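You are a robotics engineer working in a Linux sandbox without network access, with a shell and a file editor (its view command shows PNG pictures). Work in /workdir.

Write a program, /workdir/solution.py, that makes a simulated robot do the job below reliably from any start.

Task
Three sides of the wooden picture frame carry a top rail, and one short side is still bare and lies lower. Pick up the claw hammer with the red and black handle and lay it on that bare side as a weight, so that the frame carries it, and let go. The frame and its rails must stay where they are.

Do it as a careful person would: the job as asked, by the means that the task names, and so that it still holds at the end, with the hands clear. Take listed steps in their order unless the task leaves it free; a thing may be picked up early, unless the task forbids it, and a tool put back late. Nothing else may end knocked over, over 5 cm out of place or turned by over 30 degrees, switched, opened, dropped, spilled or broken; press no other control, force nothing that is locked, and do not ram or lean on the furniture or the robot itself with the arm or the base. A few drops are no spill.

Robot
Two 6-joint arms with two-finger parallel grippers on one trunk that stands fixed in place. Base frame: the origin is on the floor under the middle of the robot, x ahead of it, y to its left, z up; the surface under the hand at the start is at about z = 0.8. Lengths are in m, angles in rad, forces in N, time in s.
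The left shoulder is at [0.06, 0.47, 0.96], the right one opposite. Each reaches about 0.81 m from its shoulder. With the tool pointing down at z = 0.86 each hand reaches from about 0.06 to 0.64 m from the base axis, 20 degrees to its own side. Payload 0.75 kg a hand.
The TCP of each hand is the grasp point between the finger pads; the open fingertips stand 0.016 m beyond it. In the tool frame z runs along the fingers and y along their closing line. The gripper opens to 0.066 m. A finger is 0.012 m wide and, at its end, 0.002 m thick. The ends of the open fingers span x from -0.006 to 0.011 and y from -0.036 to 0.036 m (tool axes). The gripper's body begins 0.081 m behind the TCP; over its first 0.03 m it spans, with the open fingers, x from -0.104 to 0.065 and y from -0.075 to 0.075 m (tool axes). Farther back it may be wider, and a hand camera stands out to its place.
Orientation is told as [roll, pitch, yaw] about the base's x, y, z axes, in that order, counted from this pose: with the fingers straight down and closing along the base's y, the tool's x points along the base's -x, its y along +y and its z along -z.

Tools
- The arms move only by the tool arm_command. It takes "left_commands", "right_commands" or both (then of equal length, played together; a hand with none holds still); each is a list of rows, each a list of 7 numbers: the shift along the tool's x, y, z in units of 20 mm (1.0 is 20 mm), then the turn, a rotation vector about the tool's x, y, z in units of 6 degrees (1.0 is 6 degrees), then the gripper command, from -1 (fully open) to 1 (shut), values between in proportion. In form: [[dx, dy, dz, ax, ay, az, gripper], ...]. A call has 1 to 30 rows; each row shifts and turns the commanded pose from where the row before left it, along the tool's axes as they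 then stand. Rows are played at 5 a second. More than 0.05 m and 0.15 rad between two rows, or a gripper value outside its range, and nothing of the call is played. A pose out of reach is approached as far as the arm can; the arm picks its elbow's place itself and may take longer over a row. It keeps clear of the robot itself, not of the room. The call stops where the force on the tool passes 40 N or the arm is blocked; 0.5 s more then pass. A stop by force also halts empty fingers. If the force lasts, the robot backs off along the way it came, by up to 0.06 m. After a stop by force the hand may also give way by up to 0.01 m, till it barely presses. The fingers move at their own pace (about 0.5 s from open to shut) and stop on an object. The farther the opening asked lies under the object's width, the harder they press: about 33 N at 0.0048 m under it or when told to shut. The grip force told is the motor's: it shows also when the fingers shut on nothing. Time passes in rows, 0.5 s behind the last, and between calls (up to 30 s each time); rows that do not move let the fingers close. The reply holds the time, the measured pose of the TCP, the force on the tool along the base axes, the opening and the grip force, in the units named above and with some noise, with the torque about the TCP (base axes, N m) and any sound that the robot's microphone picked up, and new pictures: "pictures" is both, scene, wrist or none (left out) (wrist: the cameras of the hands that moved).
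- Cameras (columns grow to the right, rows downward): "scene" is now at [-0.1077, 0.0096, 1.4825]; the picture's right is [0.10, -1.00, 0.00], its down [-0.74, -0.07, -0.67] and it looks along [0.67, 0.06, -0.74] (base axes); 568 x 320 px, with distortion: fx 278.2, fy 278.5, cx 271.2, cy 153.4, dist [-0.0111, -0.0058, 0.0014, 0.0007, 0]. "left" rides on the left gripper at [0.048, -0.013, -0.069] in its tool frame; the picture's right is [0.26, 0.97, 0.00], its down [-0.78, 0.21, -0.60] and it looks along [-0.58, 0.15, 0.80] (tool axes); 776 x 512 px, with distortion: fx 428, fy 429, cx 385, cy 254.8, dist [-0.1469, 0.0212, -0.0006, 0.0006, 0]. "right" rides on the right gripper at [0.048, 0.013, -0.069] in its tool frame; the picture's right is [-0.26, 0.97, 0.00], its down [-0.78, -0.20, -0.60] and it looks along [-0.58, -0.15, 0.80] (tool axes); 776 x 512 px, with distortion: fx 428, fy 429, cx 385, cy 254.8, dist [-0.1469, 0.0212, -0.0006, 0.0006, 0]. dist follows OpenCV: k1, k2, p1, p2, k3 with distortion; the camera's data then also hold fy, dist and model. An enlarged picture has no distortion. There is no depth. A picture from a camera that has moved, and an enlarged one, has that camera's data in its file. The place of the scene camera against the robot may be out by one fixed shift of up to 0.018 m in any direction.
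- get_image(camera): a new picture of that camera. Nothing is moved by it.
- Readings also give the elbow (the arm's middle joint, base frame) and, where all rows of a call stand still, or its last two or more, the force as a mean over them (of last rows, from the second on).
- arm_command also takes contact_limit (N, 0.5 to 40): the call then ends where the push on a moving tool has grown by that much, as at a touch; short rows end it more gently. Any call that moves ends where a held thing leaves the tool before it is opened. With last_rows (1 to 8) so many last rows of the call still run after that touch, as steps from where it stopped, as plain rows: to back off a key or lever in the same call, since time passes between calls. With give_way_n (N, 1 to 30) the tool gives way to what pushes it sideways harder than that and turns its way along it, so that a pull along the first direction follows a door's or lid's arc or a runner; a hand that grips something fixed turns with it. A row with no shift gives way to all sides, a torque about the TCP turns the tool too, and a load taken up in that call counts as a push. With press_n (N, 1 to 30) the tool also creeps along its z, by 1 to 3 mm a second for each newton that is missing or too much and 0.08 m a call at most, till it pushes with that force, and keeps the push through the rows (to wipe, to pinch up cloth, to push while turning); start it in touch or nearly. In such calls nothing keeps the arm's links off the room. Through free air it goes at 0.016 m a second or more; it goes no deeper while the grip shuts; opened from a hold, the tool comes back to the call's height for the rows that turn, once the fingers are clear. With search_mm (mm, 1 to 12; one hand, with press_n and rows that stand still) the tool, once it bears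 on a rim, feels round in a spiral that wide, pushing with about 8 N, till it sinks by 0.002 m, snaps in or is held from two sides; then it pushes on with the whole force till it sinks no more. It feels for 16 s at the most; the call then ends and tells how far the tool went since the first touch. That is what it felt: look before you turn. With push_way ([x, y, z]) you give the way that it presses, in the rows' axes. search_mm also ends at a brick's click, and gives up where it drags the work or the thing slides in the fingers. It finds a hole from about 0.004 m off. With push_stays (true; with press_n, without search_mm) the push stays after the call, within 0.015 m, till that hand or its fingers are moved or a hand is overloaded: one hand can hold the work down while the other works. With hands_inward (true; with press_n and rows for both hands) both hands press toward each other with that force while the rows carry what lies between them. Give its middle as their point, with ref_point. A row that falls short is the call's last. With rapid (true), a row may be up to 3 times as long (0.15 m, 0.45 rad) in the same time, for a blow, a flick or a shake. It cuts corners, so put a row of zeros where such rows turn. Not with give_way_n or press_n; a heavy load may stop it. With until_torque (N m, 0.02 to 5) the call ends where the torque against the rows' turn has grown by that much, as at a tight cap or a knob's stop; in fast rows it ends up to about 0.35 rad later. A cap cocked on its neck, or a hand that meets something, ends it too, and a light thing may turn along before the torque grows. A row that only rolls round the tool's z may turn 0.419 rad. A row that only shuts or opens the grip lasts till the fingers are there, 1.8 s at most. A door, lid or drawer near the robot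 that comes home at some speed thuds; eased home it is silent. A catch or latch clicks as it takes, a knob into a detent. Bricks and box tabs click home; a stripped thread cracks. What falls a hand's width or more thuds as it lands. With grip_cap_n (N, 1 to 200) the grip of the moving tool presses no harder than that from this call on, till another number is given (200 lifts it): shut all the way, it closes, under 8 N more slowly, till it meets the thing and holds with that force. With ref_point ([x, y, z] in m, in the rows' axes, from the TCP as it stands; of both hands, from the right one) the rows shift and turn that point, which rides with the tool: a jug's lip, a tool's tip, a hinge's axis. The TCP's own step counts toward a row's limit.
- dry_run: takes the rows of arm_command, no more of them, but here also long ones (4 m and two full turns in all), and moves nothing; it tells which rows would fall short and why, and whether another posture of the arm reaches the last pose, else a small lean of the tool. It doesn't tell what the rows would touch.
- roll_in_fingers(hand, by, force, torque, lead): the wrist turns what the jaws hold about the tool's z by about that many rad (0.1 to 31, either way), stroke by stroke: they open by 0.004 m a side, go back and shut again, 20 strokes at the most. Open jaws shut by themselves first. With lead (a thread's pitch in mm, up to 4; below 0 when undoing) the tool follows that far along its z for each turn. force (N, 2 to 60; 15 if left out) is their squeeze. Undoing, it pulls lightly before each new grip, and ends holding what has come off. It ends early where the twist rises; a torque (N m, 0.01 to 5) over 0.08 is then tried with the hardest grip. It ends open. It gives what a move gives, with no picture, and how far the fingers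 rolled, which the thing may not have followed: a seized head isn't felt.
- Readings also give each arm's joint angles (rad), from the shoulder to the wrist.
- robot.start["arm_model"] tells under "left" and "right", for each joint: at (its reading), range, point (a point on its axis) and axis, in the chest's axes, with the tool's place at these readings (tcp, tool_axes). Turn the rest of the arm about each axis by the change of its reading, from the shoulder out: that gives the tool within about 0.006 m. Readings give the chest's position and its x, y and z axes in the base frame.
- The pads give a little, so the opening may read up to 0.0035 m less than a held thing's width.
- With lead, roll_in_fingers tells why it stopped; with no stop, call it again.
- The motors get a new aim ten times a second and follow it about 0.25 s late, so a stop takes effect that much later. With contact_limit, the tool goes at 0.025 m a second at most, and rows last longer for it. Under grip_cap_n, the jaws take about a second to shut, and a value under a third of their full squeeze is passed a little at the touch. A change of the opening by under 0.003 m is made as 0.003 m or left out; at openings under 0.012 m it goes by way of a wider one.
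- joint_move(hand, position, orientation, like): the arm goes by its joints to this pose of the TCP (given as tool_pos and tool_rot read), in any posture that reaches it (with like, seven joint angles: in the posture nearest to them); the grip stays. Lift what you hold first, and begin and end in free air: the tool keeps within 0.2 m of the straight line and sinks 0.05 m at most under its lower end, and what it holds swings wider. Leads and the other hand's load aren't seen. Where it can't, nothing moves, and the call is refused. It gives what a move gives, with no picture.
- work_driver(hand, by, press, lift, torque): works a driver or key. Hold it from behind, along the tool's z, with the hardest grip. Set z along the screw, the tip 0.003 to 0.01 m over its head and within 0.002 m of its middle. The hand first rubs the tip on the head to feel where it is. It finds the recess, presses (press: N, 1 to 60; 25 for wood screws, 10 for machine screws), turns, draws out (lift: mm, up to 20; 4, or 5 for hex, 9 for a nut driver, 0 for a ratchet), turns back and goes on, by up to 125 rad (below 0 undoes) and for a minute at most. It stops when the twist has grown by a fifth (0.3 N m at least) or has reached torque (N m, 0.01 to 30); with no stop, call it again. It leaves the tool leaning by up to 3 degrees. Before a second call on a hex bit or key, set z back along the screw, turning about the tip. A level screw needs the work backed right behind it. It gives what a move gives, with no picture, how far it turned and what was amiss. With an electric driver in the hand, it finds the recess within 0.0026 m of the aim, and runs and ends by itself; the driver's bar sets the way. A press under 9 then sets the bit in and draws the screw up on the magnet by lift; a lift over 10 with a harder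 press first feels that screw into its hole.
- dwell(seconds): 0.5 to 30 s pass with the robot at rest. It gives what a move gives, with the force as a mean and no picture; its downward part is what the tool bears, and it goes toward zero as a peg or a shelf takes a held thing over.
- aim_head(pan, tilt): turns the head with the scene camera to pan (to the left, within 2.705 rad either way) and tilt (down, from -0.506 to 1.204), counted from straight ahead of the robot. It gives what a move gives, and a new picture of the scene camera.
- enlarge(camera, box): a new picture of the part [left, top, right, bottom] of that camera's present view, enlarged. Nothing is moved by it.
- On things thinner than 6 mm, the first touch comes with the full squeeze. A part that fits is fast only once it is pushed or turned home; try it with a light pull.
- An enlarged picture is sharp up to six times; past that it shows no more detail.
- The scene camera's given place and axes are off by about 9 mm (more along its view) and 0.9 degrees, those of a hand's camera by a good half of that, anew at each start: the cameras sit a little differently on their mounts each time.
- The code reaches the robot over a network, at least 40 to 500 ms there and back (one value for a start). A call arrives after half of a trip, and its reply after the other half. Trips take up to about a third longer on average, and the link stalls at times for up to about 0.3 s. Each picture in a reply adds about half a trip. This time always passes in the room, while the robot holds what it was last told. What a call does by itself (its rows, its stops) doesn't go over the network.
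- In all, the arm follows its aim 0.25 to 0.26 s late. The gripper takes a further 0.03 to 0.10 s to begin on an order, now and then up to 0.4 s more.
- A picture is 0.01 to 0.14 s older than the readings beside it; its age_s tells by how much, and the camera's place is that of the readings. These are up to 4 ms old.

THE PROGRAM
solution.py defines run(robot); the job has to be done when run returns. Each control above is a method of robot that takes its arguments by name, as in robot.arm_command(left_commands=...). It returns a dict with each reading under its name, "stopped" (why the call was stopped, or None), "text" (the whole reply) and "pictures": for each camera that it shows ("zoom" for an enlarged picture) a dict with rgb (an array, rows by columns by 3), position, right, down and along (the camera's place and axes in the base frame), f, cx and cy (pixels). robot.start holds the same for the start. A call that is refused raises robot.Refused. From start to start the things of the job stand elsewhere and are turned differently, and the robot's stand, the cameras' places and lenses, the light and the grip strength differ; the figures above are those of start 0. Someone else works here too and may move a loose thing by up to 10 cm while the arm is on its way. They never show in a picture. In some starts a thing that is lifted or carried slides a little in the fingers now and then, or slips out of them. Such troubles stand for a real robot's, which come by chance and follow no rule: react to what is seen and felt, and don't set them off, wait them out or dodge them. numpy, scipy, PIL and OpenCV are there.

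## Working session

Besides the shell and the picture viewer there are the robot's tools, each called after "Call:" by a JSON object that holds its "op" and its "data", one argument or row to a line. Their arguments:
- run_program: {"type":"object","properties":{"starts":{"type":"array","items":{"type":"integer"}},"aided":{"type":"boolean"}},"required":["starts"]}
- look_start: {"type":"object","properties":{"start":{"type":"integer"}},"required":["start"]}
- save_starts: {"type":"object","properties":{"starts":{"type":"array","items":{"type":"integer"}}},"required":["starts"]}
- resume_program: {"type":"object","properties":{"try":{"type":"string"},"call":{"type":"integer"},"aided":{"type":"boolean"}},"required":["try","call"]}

Start 0 reads:
time: 0.0
left_tool_pos: [0.3432, 0.0865, 0.9778]
left_tool_rot: [0.012, 0.009, -0.002]
left_contact_force: [-0.2, -0.9, -0.1]
left_torque: [-0.01, -0.04, 0.01]
left_width: 0.066
left_grip_force: 0.0
left_joint angles: [0.935, 0.436, 0.0, 1.232, 0.0, 1.487, 0.932]
left_elbow: [0.168, 0.3243, 1.207]
right_tool_pos: [0.3152, -0.1615, 1.0654]
right_tool_rot: [-0.011, 0.007, 0.0]
right_contact_force: [0.1, 0.5, -0.2]
right_torque: [0.01, -0.02, 0.0]
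right_width: 0.066
right_grip_force: 0.0
right_joint angles: [0.88, 0.148, 0.0, 1.365, -0.002, 1.641, 0.878]
right_elbow: [0.126, -0.3901, 1.2479]
chest position: [-0.0001, -0.0002, 0.9598]
chest axes: [[1.0, -0.0002, 0.0], [0.0002, 1.0, 0.0], [0.0, 0.0, 1.0]]
head pan, tilt: [0.096, 0.833]
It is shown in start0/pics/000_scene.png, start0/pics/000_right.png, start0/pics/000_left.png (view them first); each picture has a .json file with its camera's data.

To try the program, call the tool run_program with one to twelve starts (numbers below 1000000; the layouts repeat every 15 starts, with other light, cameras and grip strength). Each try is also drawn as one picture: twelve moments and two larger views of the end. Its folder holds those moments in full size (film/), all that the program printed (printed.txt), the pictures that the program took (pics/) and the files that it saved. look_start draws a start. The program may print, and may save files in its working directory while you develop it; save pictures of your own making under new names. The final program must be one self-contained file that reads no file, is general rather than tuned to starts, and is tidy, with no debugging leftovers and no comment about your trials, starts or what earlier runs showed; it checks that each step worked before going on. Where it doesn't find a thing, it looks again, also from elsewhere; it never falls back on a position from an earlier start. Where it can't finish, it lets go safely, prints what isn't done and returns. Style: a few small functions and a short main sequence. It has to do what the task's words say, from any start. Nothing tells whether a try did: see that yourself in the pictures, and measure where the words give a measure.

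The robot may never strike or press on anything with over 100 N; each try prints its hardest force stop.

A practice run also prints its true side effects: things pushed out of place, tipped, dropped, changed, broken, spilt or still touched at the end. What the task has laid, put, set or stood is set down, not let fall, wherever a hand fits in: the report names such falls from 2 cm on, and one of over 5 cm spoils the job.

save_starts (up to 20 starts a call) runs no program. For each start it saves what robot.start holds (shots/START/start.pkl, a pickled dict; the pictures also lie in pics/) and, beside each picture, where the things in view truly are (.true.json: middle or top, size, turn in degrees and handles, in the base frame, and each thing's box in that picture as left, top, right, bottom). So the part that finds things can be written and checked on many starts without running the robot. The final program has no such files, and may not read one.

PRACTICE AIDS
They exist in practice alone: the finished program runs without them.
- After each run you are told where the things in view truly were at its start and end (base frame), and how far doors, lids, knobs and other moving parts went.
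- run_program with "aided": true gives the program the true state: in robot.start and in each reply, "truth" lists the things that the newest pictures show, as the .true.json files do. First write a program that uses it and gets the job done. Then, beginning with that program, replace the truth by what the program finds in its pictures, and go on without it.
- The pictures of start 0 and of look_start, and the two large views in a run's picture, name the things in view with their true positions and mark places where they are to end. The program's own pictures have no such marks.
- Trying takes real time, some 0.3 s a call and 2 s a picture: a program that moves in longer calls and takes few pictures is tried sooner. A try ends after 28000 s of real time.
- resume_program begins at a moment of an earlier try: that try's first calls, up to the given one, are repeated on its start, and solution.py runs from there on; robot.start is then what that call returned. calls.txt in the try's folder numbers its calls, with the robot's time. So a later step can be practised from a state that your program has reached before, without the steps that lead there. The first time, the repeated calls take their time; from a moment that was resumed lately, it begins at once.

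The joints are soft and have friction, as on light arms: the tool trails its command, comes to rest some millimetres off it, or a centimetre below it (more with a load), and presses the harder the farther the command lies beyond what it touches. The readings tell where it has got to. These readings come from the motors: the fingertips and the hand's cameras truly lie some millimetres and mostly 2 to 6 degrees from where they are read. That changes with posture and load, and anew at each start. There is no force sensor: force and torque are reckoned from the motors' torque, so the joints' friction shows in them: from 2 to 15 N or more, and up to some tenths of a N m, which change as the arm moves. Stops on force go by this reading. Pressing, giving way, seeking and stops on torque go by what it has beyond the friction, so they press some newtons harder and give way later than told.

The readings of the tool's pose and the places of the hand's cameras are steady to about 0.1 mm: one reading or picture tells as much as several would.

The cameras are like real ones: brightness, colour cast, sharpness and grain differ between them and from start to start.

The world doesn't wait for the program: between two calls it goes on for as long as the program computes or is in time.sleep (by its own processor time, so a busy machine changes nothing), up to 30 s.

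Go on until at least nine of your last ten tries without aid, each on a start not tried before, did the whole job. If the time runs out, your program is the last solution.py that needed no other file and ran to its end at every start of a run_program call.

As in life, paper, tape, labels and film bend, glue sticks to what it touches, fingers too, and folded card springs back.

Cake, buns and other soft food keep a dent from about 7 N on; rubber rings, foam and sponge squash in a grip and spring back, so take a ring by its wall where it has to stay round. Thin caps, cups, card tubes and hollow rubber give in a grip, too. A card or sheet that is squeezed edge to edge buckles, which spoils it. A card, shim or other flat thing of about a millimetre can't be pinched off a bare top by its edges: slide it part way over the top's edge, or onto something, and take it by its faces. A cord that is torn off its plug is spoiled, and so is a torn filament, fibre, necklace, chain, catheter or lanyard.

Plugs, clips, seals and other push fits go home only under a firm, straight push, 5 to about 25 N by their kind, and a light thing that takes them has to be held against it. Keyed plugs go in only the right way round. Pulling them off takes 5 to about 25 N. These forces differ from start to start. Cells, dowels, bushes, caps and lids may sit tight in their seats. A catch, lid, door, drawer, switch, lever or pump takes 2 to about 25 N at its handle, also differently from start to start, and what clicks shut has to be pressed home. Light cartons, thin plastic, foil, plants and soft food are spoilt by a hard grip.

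```bash
cd /workdir; ls -laR . | head -50; cat start0/pics/*.json; nproc; python3 -c "import sys,cv2,numpy,scipy;print(sys.version,cv2.__version__,numpy.__version__,scipy.__version__)"; pip list 2>/dev/null
```

```text
.:
total 16
drwxr-xr-x  4 agent agent 4096 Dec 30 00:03 .
drwxr-xr-x 22 root  root  4096 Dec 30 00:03 ..
drwxr-xr-x  2 agent agent 4096 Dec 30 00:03 pics
drwxr-xr-x  3 agent agent 4096 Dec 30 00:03 start0

./pics:
total 8
drwxr-xr-x 2 agent agent 4096 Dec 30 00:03 .
drwxr-xr-x 4 agent agent 4096 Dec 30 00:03 ..

./start0:
total 12
drwxr-xr-x 3 agent agent 4096 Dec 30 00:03 .
drwxr-xr-x 4 agent agent 4096 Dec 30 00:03 ..
drwxr-xr-x 2 agent agent 4096 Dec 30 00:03 pics

./start0/pics:
total 1192
drwxr-xr-x 2 agent agent   4096 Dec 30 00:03 .
drwxr-xr-x 3 agent agent   4096 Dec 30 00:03 ..
-rw-r--r-- 1 agent agent    276 Jan  1  1970 000_left.json
-rw-r--r-- 1 agent agent 441258 Jan  1  1970 000_left.png
-rw-r--r-- 1 agent agent    278 Jan  1  1970 000_right.json
-rw-r--r-- 1 agent agent 481155 Jan  1  1970 000_right.png
-rw-r--r-- 1 agent agent    278 Jan  1  1970 000_scene.json
-rw-r--r-- 1 agent agent 271932 Jan  1  1970 000_scene.png
{"position": [0.2964, 0.0734, 1.0475], "right": [-0.2536, 0.9672, 0.0135], "down": [0.7806, 0.1964, 0.5934], "along": [0.5713, 0.161, -0.8047], "f": 428.0, "cx": 385.0, "cy": 254.8, "fy": 429.0, "dist": [-0.1469, 0.0212, -0.0006, 0.0006, 0], "model": "radial", "age_s": 0.038}{"position": [0.2685, -0.1485, 1.1351], "right": [0.2555, 0.9668, -0.0108], "down": [0.779, -0.1992, 0.5946], "along": [0.5726, -0.1604, -0.804], "f": 428.0, "cx": 385.0, "cy": 254.8, "fy": 429.0, "dist": [-0.1469, 0.0212, -0.0006, 0.0006, 0], "model": "radial", "age_s": 0.031}{"position": [-0.1077, 0.0096, 1.4825], "right": [0.0955, -0.9954, 0.0], "down":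 [-0.7357, -0.0706, -0.6736], "along": [0.6705, 0.0643, -0.7391], "f": 278.2, "cx": 271.2, "cy": 153.4, "fy": 278.5, "dist": [-0.0111, -0.0058, 0.0014, 0.0007, 0], "model": "radial", "age_s": 0.023}2
3.13.15 (main, Aug  5 2026, 12:25:43) [GCC 15.3.0] 4.12.0 2.3.5 1.16.1
```

View /workdir/start0/pics/000_scene.png

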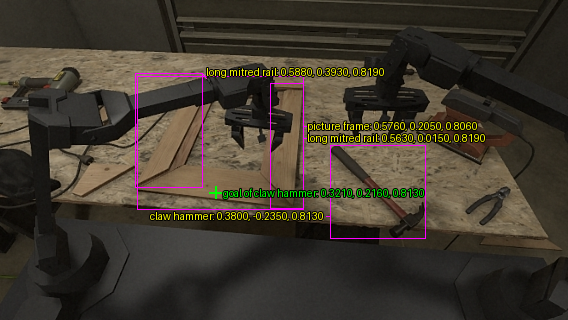

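View /workdir/start0/pics/000_right.png

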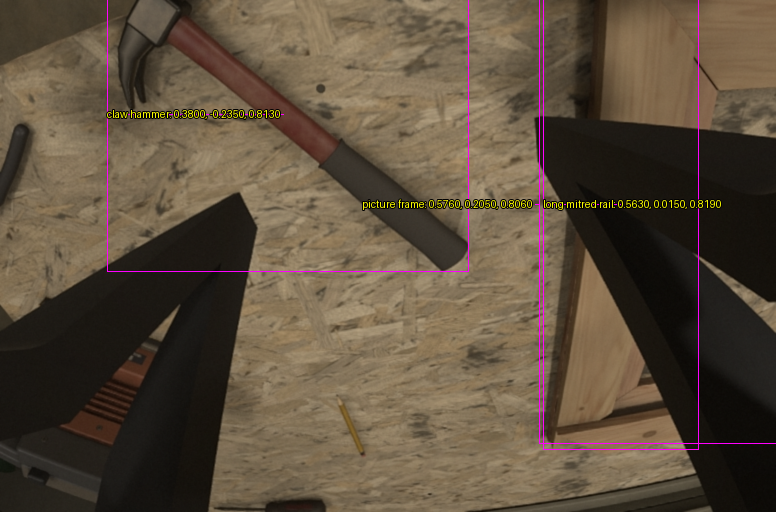

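View /workdir/start0/pics/000_left.png

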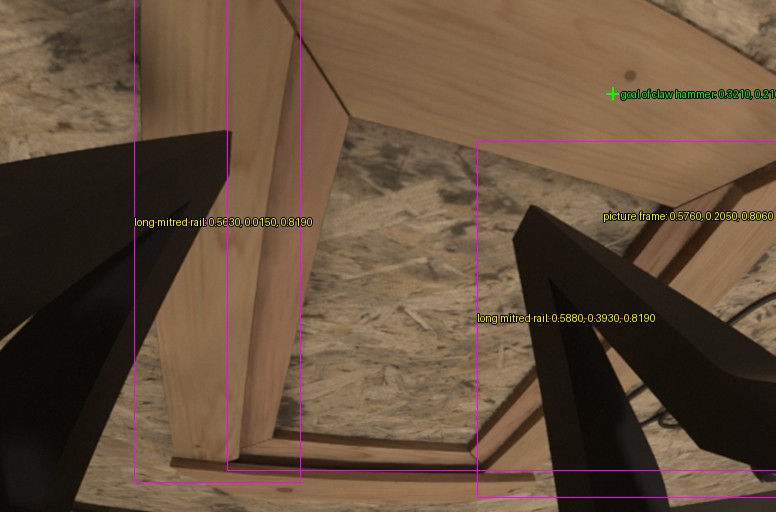

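Call:
{"op": "save_starts", "data": {
  "starts": [0,1,2,3,4,5,6,7,8,9,10,11,12,13,14,15,16,17,18,19]
}}

```text
shots/0: start.pkl, pics/000_scene.true.json, pics/000_right.true.json, pics/000_left.true.json
shots/1: start.pkl, pics/000_scene.true.json, pics/000_right.true.json, pics/000_left.true.json
shots/2: start.pkl, pics/000_scene.true.json, pics/000_right.true.json, pics/000_left.true.json
shots/3: start.pkl, pics/000_scene.true.json, pics/000_right.true.json, pics/000_left.true.json
shots/4: start.pkl, pics/000_scene.true.json, pics/000_right.true.json, pics/000_left.true.json
shots/5: start.pkl, pics/000_scene.true.json, pics/000_right.true.json, pics/000_left.true.json
shots/6: start.pkl, pics/000_scene.true.json, pics/000_right.true.json, pics/000_left.true.json
shots/7: start.pkl, pics/000_scene.true.json, pics/000_right.true.json, pics/000_left.true.json
shots/8: start.pkl, pics/000_scene.true.json, pics/000_right.true.json, pics/000_left.true.json
shots/9: start.pkl, pics/000_scene.true.json, pics/000_right.true.json, pics/000_left.true.json
shots/10: start.pkl, pics/000_scene.true.json, pics/000_right.true.json, pics/000_left.true.json
shots/11: start.pkl, pics/000_scene.true.json, pics/000_right.true.json, pics/000_left.true.json
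shots/12: start.pkl, pics/000_scene.true.json, pics/000_right.true.json, pics/000_left.true.json
shots/13: start.pkl, pics/000_scene.true.json, pics/000_right.true.json, pics/000_left.true.json
shots/14: start.pkl, pics/000_scene.true.json, pics/000_right.true.json, pics/000_left.true.json
shots/15: start.pkl, pics/000_scene.true.json, pics/000_right.true.json, pics/000_left.true.json
shots/16: start.pkl, pics/000_scene.true.json, pics/000_right.true.json, pics/000_left.true.json
shots/17: start.pkl, pics/000_scene.true.json, pics/000_right.true.json, pics/000_left.true.json
shots/18: start.pkl, pics/000_scene.true.json, pics/000_right.true.json, pics/000_left.true.json
shots/19: start.pkl, pics/000_scene.true.json, pics/000_right.true.json, pics/000_left.true.json
```

```bash
cd /workdir; ls -R shots/0; cat shots/0/pics/000_scene.true.json; echo; python3 -c "
import pickle,numpy as np
d=pickle.load(open('shots/0/start.pkl','rb'))
for k,v in d.items():
    if k=='pictures':
        for c,p in v.items():
            print(c,{a:(b.shape if a=='rgb' else b) for a,b in p.items()})
    else: print(k,repr(v))
"
```

```text
shots/0:
pics
start.pkl

shots/0/pics:
000_left.json
000_left.png
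000_left.true.json
000_right.json
000_right.png
000_right.true.json
000_scene.json
000_scene.png
000_scene.true.json
{"time_s": 0.0, "things": [{"name": "claw hammer", "centre": [0.38, -0.235, 0.813], "size": [0.326, 0.132, 0.028], "yaw": -144.0, "tilt": 0, "foot_top_z": [0.798, 0.828], "box": [330, 145, 425, 238]}, {"name": "frame front side", "top": [0.321, 0.216, 0.813], "size": [0.452, 0.08], "yaw": -92.0}, {"name": "long mitred rail", "centre": [0.563, 0.015, 0.819], "size": [0.582, 0.072, 0.013], "yaw": -2.0, "tilt": 0, "foot_top_z": [0.813, 0.826], "box": [270, 83, 303, 208]}, {"name": "picture frame", "centre": [0.576, 0.205, 0.806], "size": [0.476, 0.6, 0.013], "yaw": -90.0, "tilt": 0, "foot_top_z": [0.8, 0.813], "box": [137, 76, 303, 209]}, {"name": "long mitred rail", "centre": [0.588, 0.393, 0.819], "size": [0.582, 0.072, 0.013], "yaw": 177.0, "tilt": 0, "foot_top_z": [0.813, 0.826], "box": [135, 73, 202, 187]}]}
stopped None
text 'time: 0.0\nleft_tool_pos: [0.3432, 0.0865, 0.9778]\nleft_tool_rot: [0.012, 0.009, -0.002]\nleft_contact_force: [-0.2, -0.9, -0.1]\nleft_torque: [-0.01, -0.04, 0.01]\nleft_width: 0.066\nleft_grip_force: 0.0\nleft_joint angles: [0.935, 0.436, 0.0, 1.232, 0.0, 1.487, 0.932]\nleft_elbow: [0.168, 0.3243, 1.207]\nright_tool_pos: [0.3152, -0.1615, 1.0654]\nright_tool_rot: [-0.011, 0.007, 0.0]\nright_contact_force: [0.1, 0.5, -0.2]\nright_torque: [0.01, -0.02, 0.0]\nright_width: 0.066\nright_grip_force: 0.0\nright_joint angles: [0.88, 0.148, 0.0, 1.365, -0.002, 1.641, 0.878]\nright_elbow: [0.126, -0.3901, 1.2479]\nchest position: [-0.0001, -0.0002, 0.9598]\nchest axes: [[1.0, -0.0002, 0.0], [0.0002, 1.0, 0.0], [0.0, 0.0, 1.0]]\nhead pan, tilt: [0.096, 0.833]'
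time 0.0
left_tool_pos [0.3432, 0.0865, 0.9778]
left_tool_rot [0.012, 0.009, -0.002]
left_contact_force [-0.2, -0.9, -0.1]
left_torque [-0.01, -0.04, 0.01]
left_width 0.066
left_grip_force 0.0
left_joint angles [0.935, 0.436, 0.0, 1.232, 0.0, 1.487, 0.932]
left_elbow [0.168, 0.3243, 1.207]
right_tool_pos [0.3152, -0.1615, 1.0654]
right_tool_rot [-0.011, 0.007, 0.0]
right_contact_force [0.1, 0.5, -0.2]
right_torque [0.01, -0.02, 0.0]
right_width 0.066
right_grip_force 0.0
right_joint angles [0.88, 0.148, 0.0, 1.365, -0.002, 1.641, 0.878]
right_elbow [0.126, -0.3901, 1.2479]
chest position [-0.0001, -0.0002, 0.9598]
chest axes [[1.0, -0.0002, 0.0], [0.0002, 1.0, 0.0], [0.0, 0.0, 1.0]]
head pan, tilt [0.096, 0.833]
scene {'position': array([-0.1077,  0.0096,  1.4825]), 'right': array([ 0.0955, -0.9954,  0.    ]), 'down': array([-0.7357, -0.0706, -0.6736]), 'along': array([ 0.6705,  0.0643, -0.7391]), 'f': 278.2, 'cx': 271.2, 'cy': 153.4, 'fy': 278.5, 'dist': array([-0.0111, -0.0058,  0.0014,  0.0007,  0.    ]), 'model': 'radial', 'age_s': 0.023, 'rgb': (320, 568, 3)}
right {'position': array([ 0.2685, -0.1485,  1.1351]), 'right': array([ 0.2555,  0.9668, -0.0108]), 'down': array([ 0.779 , -0.1992,  0.5946]), 'along': array([ 0.5726, -0.1604, -0.804 ]), 'f': 428.0, 'cx': 385.0, 'cy': 254.8, 'fy': 429.0, 'dist': array([-0.1469,  0.0212, -0.0006,  0.0006,  0.    ]), 'model': 'radial', 'age_s': 0.031, 'rgb': (512, 776, 3)}
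left {'position': array([0.2964, 0.0734, 1.0475]), 'right': array([-0.2536,  0.9672,  0.0135]), 'down': array([0.7806, 0.1964, 0.5934]), 'along': array([ 0.5713,  0.161 , -0.8047]), 'f': 428.0, 'cx': 385.0, 'cy': 254.8, 'fy': 429.0, 'dist': array([-0.1469,  0.0212, -0.0006,  0.0006,  0.    ]), 'model': 'radial', 'age_s': 0.038, 'rgb': (512, 776, 3)}
arm_model {'left': {'at': [0.93462, 0.43703, 0.0, 1.23133, 0.00052, 1.48789, 0.93201], 'range': [[-3.05433, 3.05433], [-1.81514, 1.22173], [0.0, 0.0], [0.03491, 3.10669], [-3.05433, 3.05433], [-1.8326, 2.19911], [-3.05433, 3.05433]], 'point': [[0.06, 0.47, -0.048], [0.06, 0.47, 0.0], [0.06, 0.47, 0.0], [0.1675, 0.3245, 0.2466], [0.2857, 0.1644, 0.2271], [0.3449, 0.0843, 0.2174], [0.3439, 0.0855, 0.1126]], 'axis': [[0.0, 0.0, -1.0], [0.8044, 0.5941, 0.0], [0.0, 0.0, 0.0], [0.8044, 0.5941, 0.0], [-0.5913, 0.8006, 0.0974], [0.8044, 0.5942, -0.0005], [0.0091, -0.0114, 0.9999]], 'slides': [False, False, False, False, False, False, False], 'tcp': [0.3431, 0.0866, 0.0177], 'tool_axes': [[-1.0, 0.0017, 0.0083], [0.0018, 0.9999, 0.0114], [-0.0083, 0.0114, -0.9999]]}, 'right': {'at': [0.88052, 0.1487, 0.0, 1.3652, -0.0014, 1.64043, 0.87877], 'range': [[-3.05433, 3.05433], [-1.81514, 1.22173], [0.0, 0.0], [0.03491, 3.10669], [-3.05433, 3.05433], [-1.8326, 2.19911], [-3.05433, 3.05433]], 'point': [[0.06, -0.47, -0.0481], [0.06, -0.47, 0.0], [0.06, -0.47, 0.0], [0.1258, -0.3903, 0.2879], [0.2529, -0.2364, 0.2993], [0.3165, -0.1594, 0.3049], [0.3158, -0.1605, 0.2002]], 'axis': [[0.0, 0.0, 1.0], [-0.7711, 0.6368, 0.0], [0.0, 0.0, 0.0], [-0.7711, 0.6368, 0.0], [0.6357, 0.7698, 0.0569], [-0.771, 0.6368, -0.0014], [-0.007, -0.0106, -0.9999]], 'slides': [False, False, False, False, False, False, False], 'tcp': [0.3152, -0.1615, 0.1052], 'tool_axes':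 [[-1.0, -0.0009, 0.0062], [-0.0009, 0.9999, -0.0106], [-0.0062, -0.0106, -0.9999]]}}
```

```bash
cd /workdir; mkdir -p tmp; python3 -c "
import pickle,numpy as np,cv2
ims=[]
for s in range(20):
    d=pickle.load(open(f'shots/{s}/start.pkl','rb'))
    im=d['pictures']['scene']['rgb'][:,:,::-1].copy()
    print(s,im.shape)
    im=cv2.resize(im,(568,320))
    cv2.putText(im,str(s),(5,20),0,0.7,(0,255,255),2)
    ims.append(im)
for j in range(2):
    rows=[np.hstack(ims[j*9+i*3:j*9+i*3+3]) for i in range(3)]
    cv2.imwrite(f'tmp/sheet{j}.png',np.vstack(rows))
"
```

```text
0 (320, 568, 3)
1 (320, 568, 3)
2 (320, 568, 3)
3 (320, 568, 3)
4 (320, 568, 3)
5 (320, 568, 3)
6 (320, 568, 3)
7 (320, 568, 3)
8 (320, 568, 3)
9 (320, 568, 3)
10 (320, 568, 3)
11 (320, 568, 3)
12 (320, 568, 3)
13 (320, 568, 3)
14 (320, 568, 3)
15 (320, 568, 3)
16 (320, 568, 3)
17 (320, 568, 3)
18 (320, 568, 3)
19 (320, 568, 3)
```

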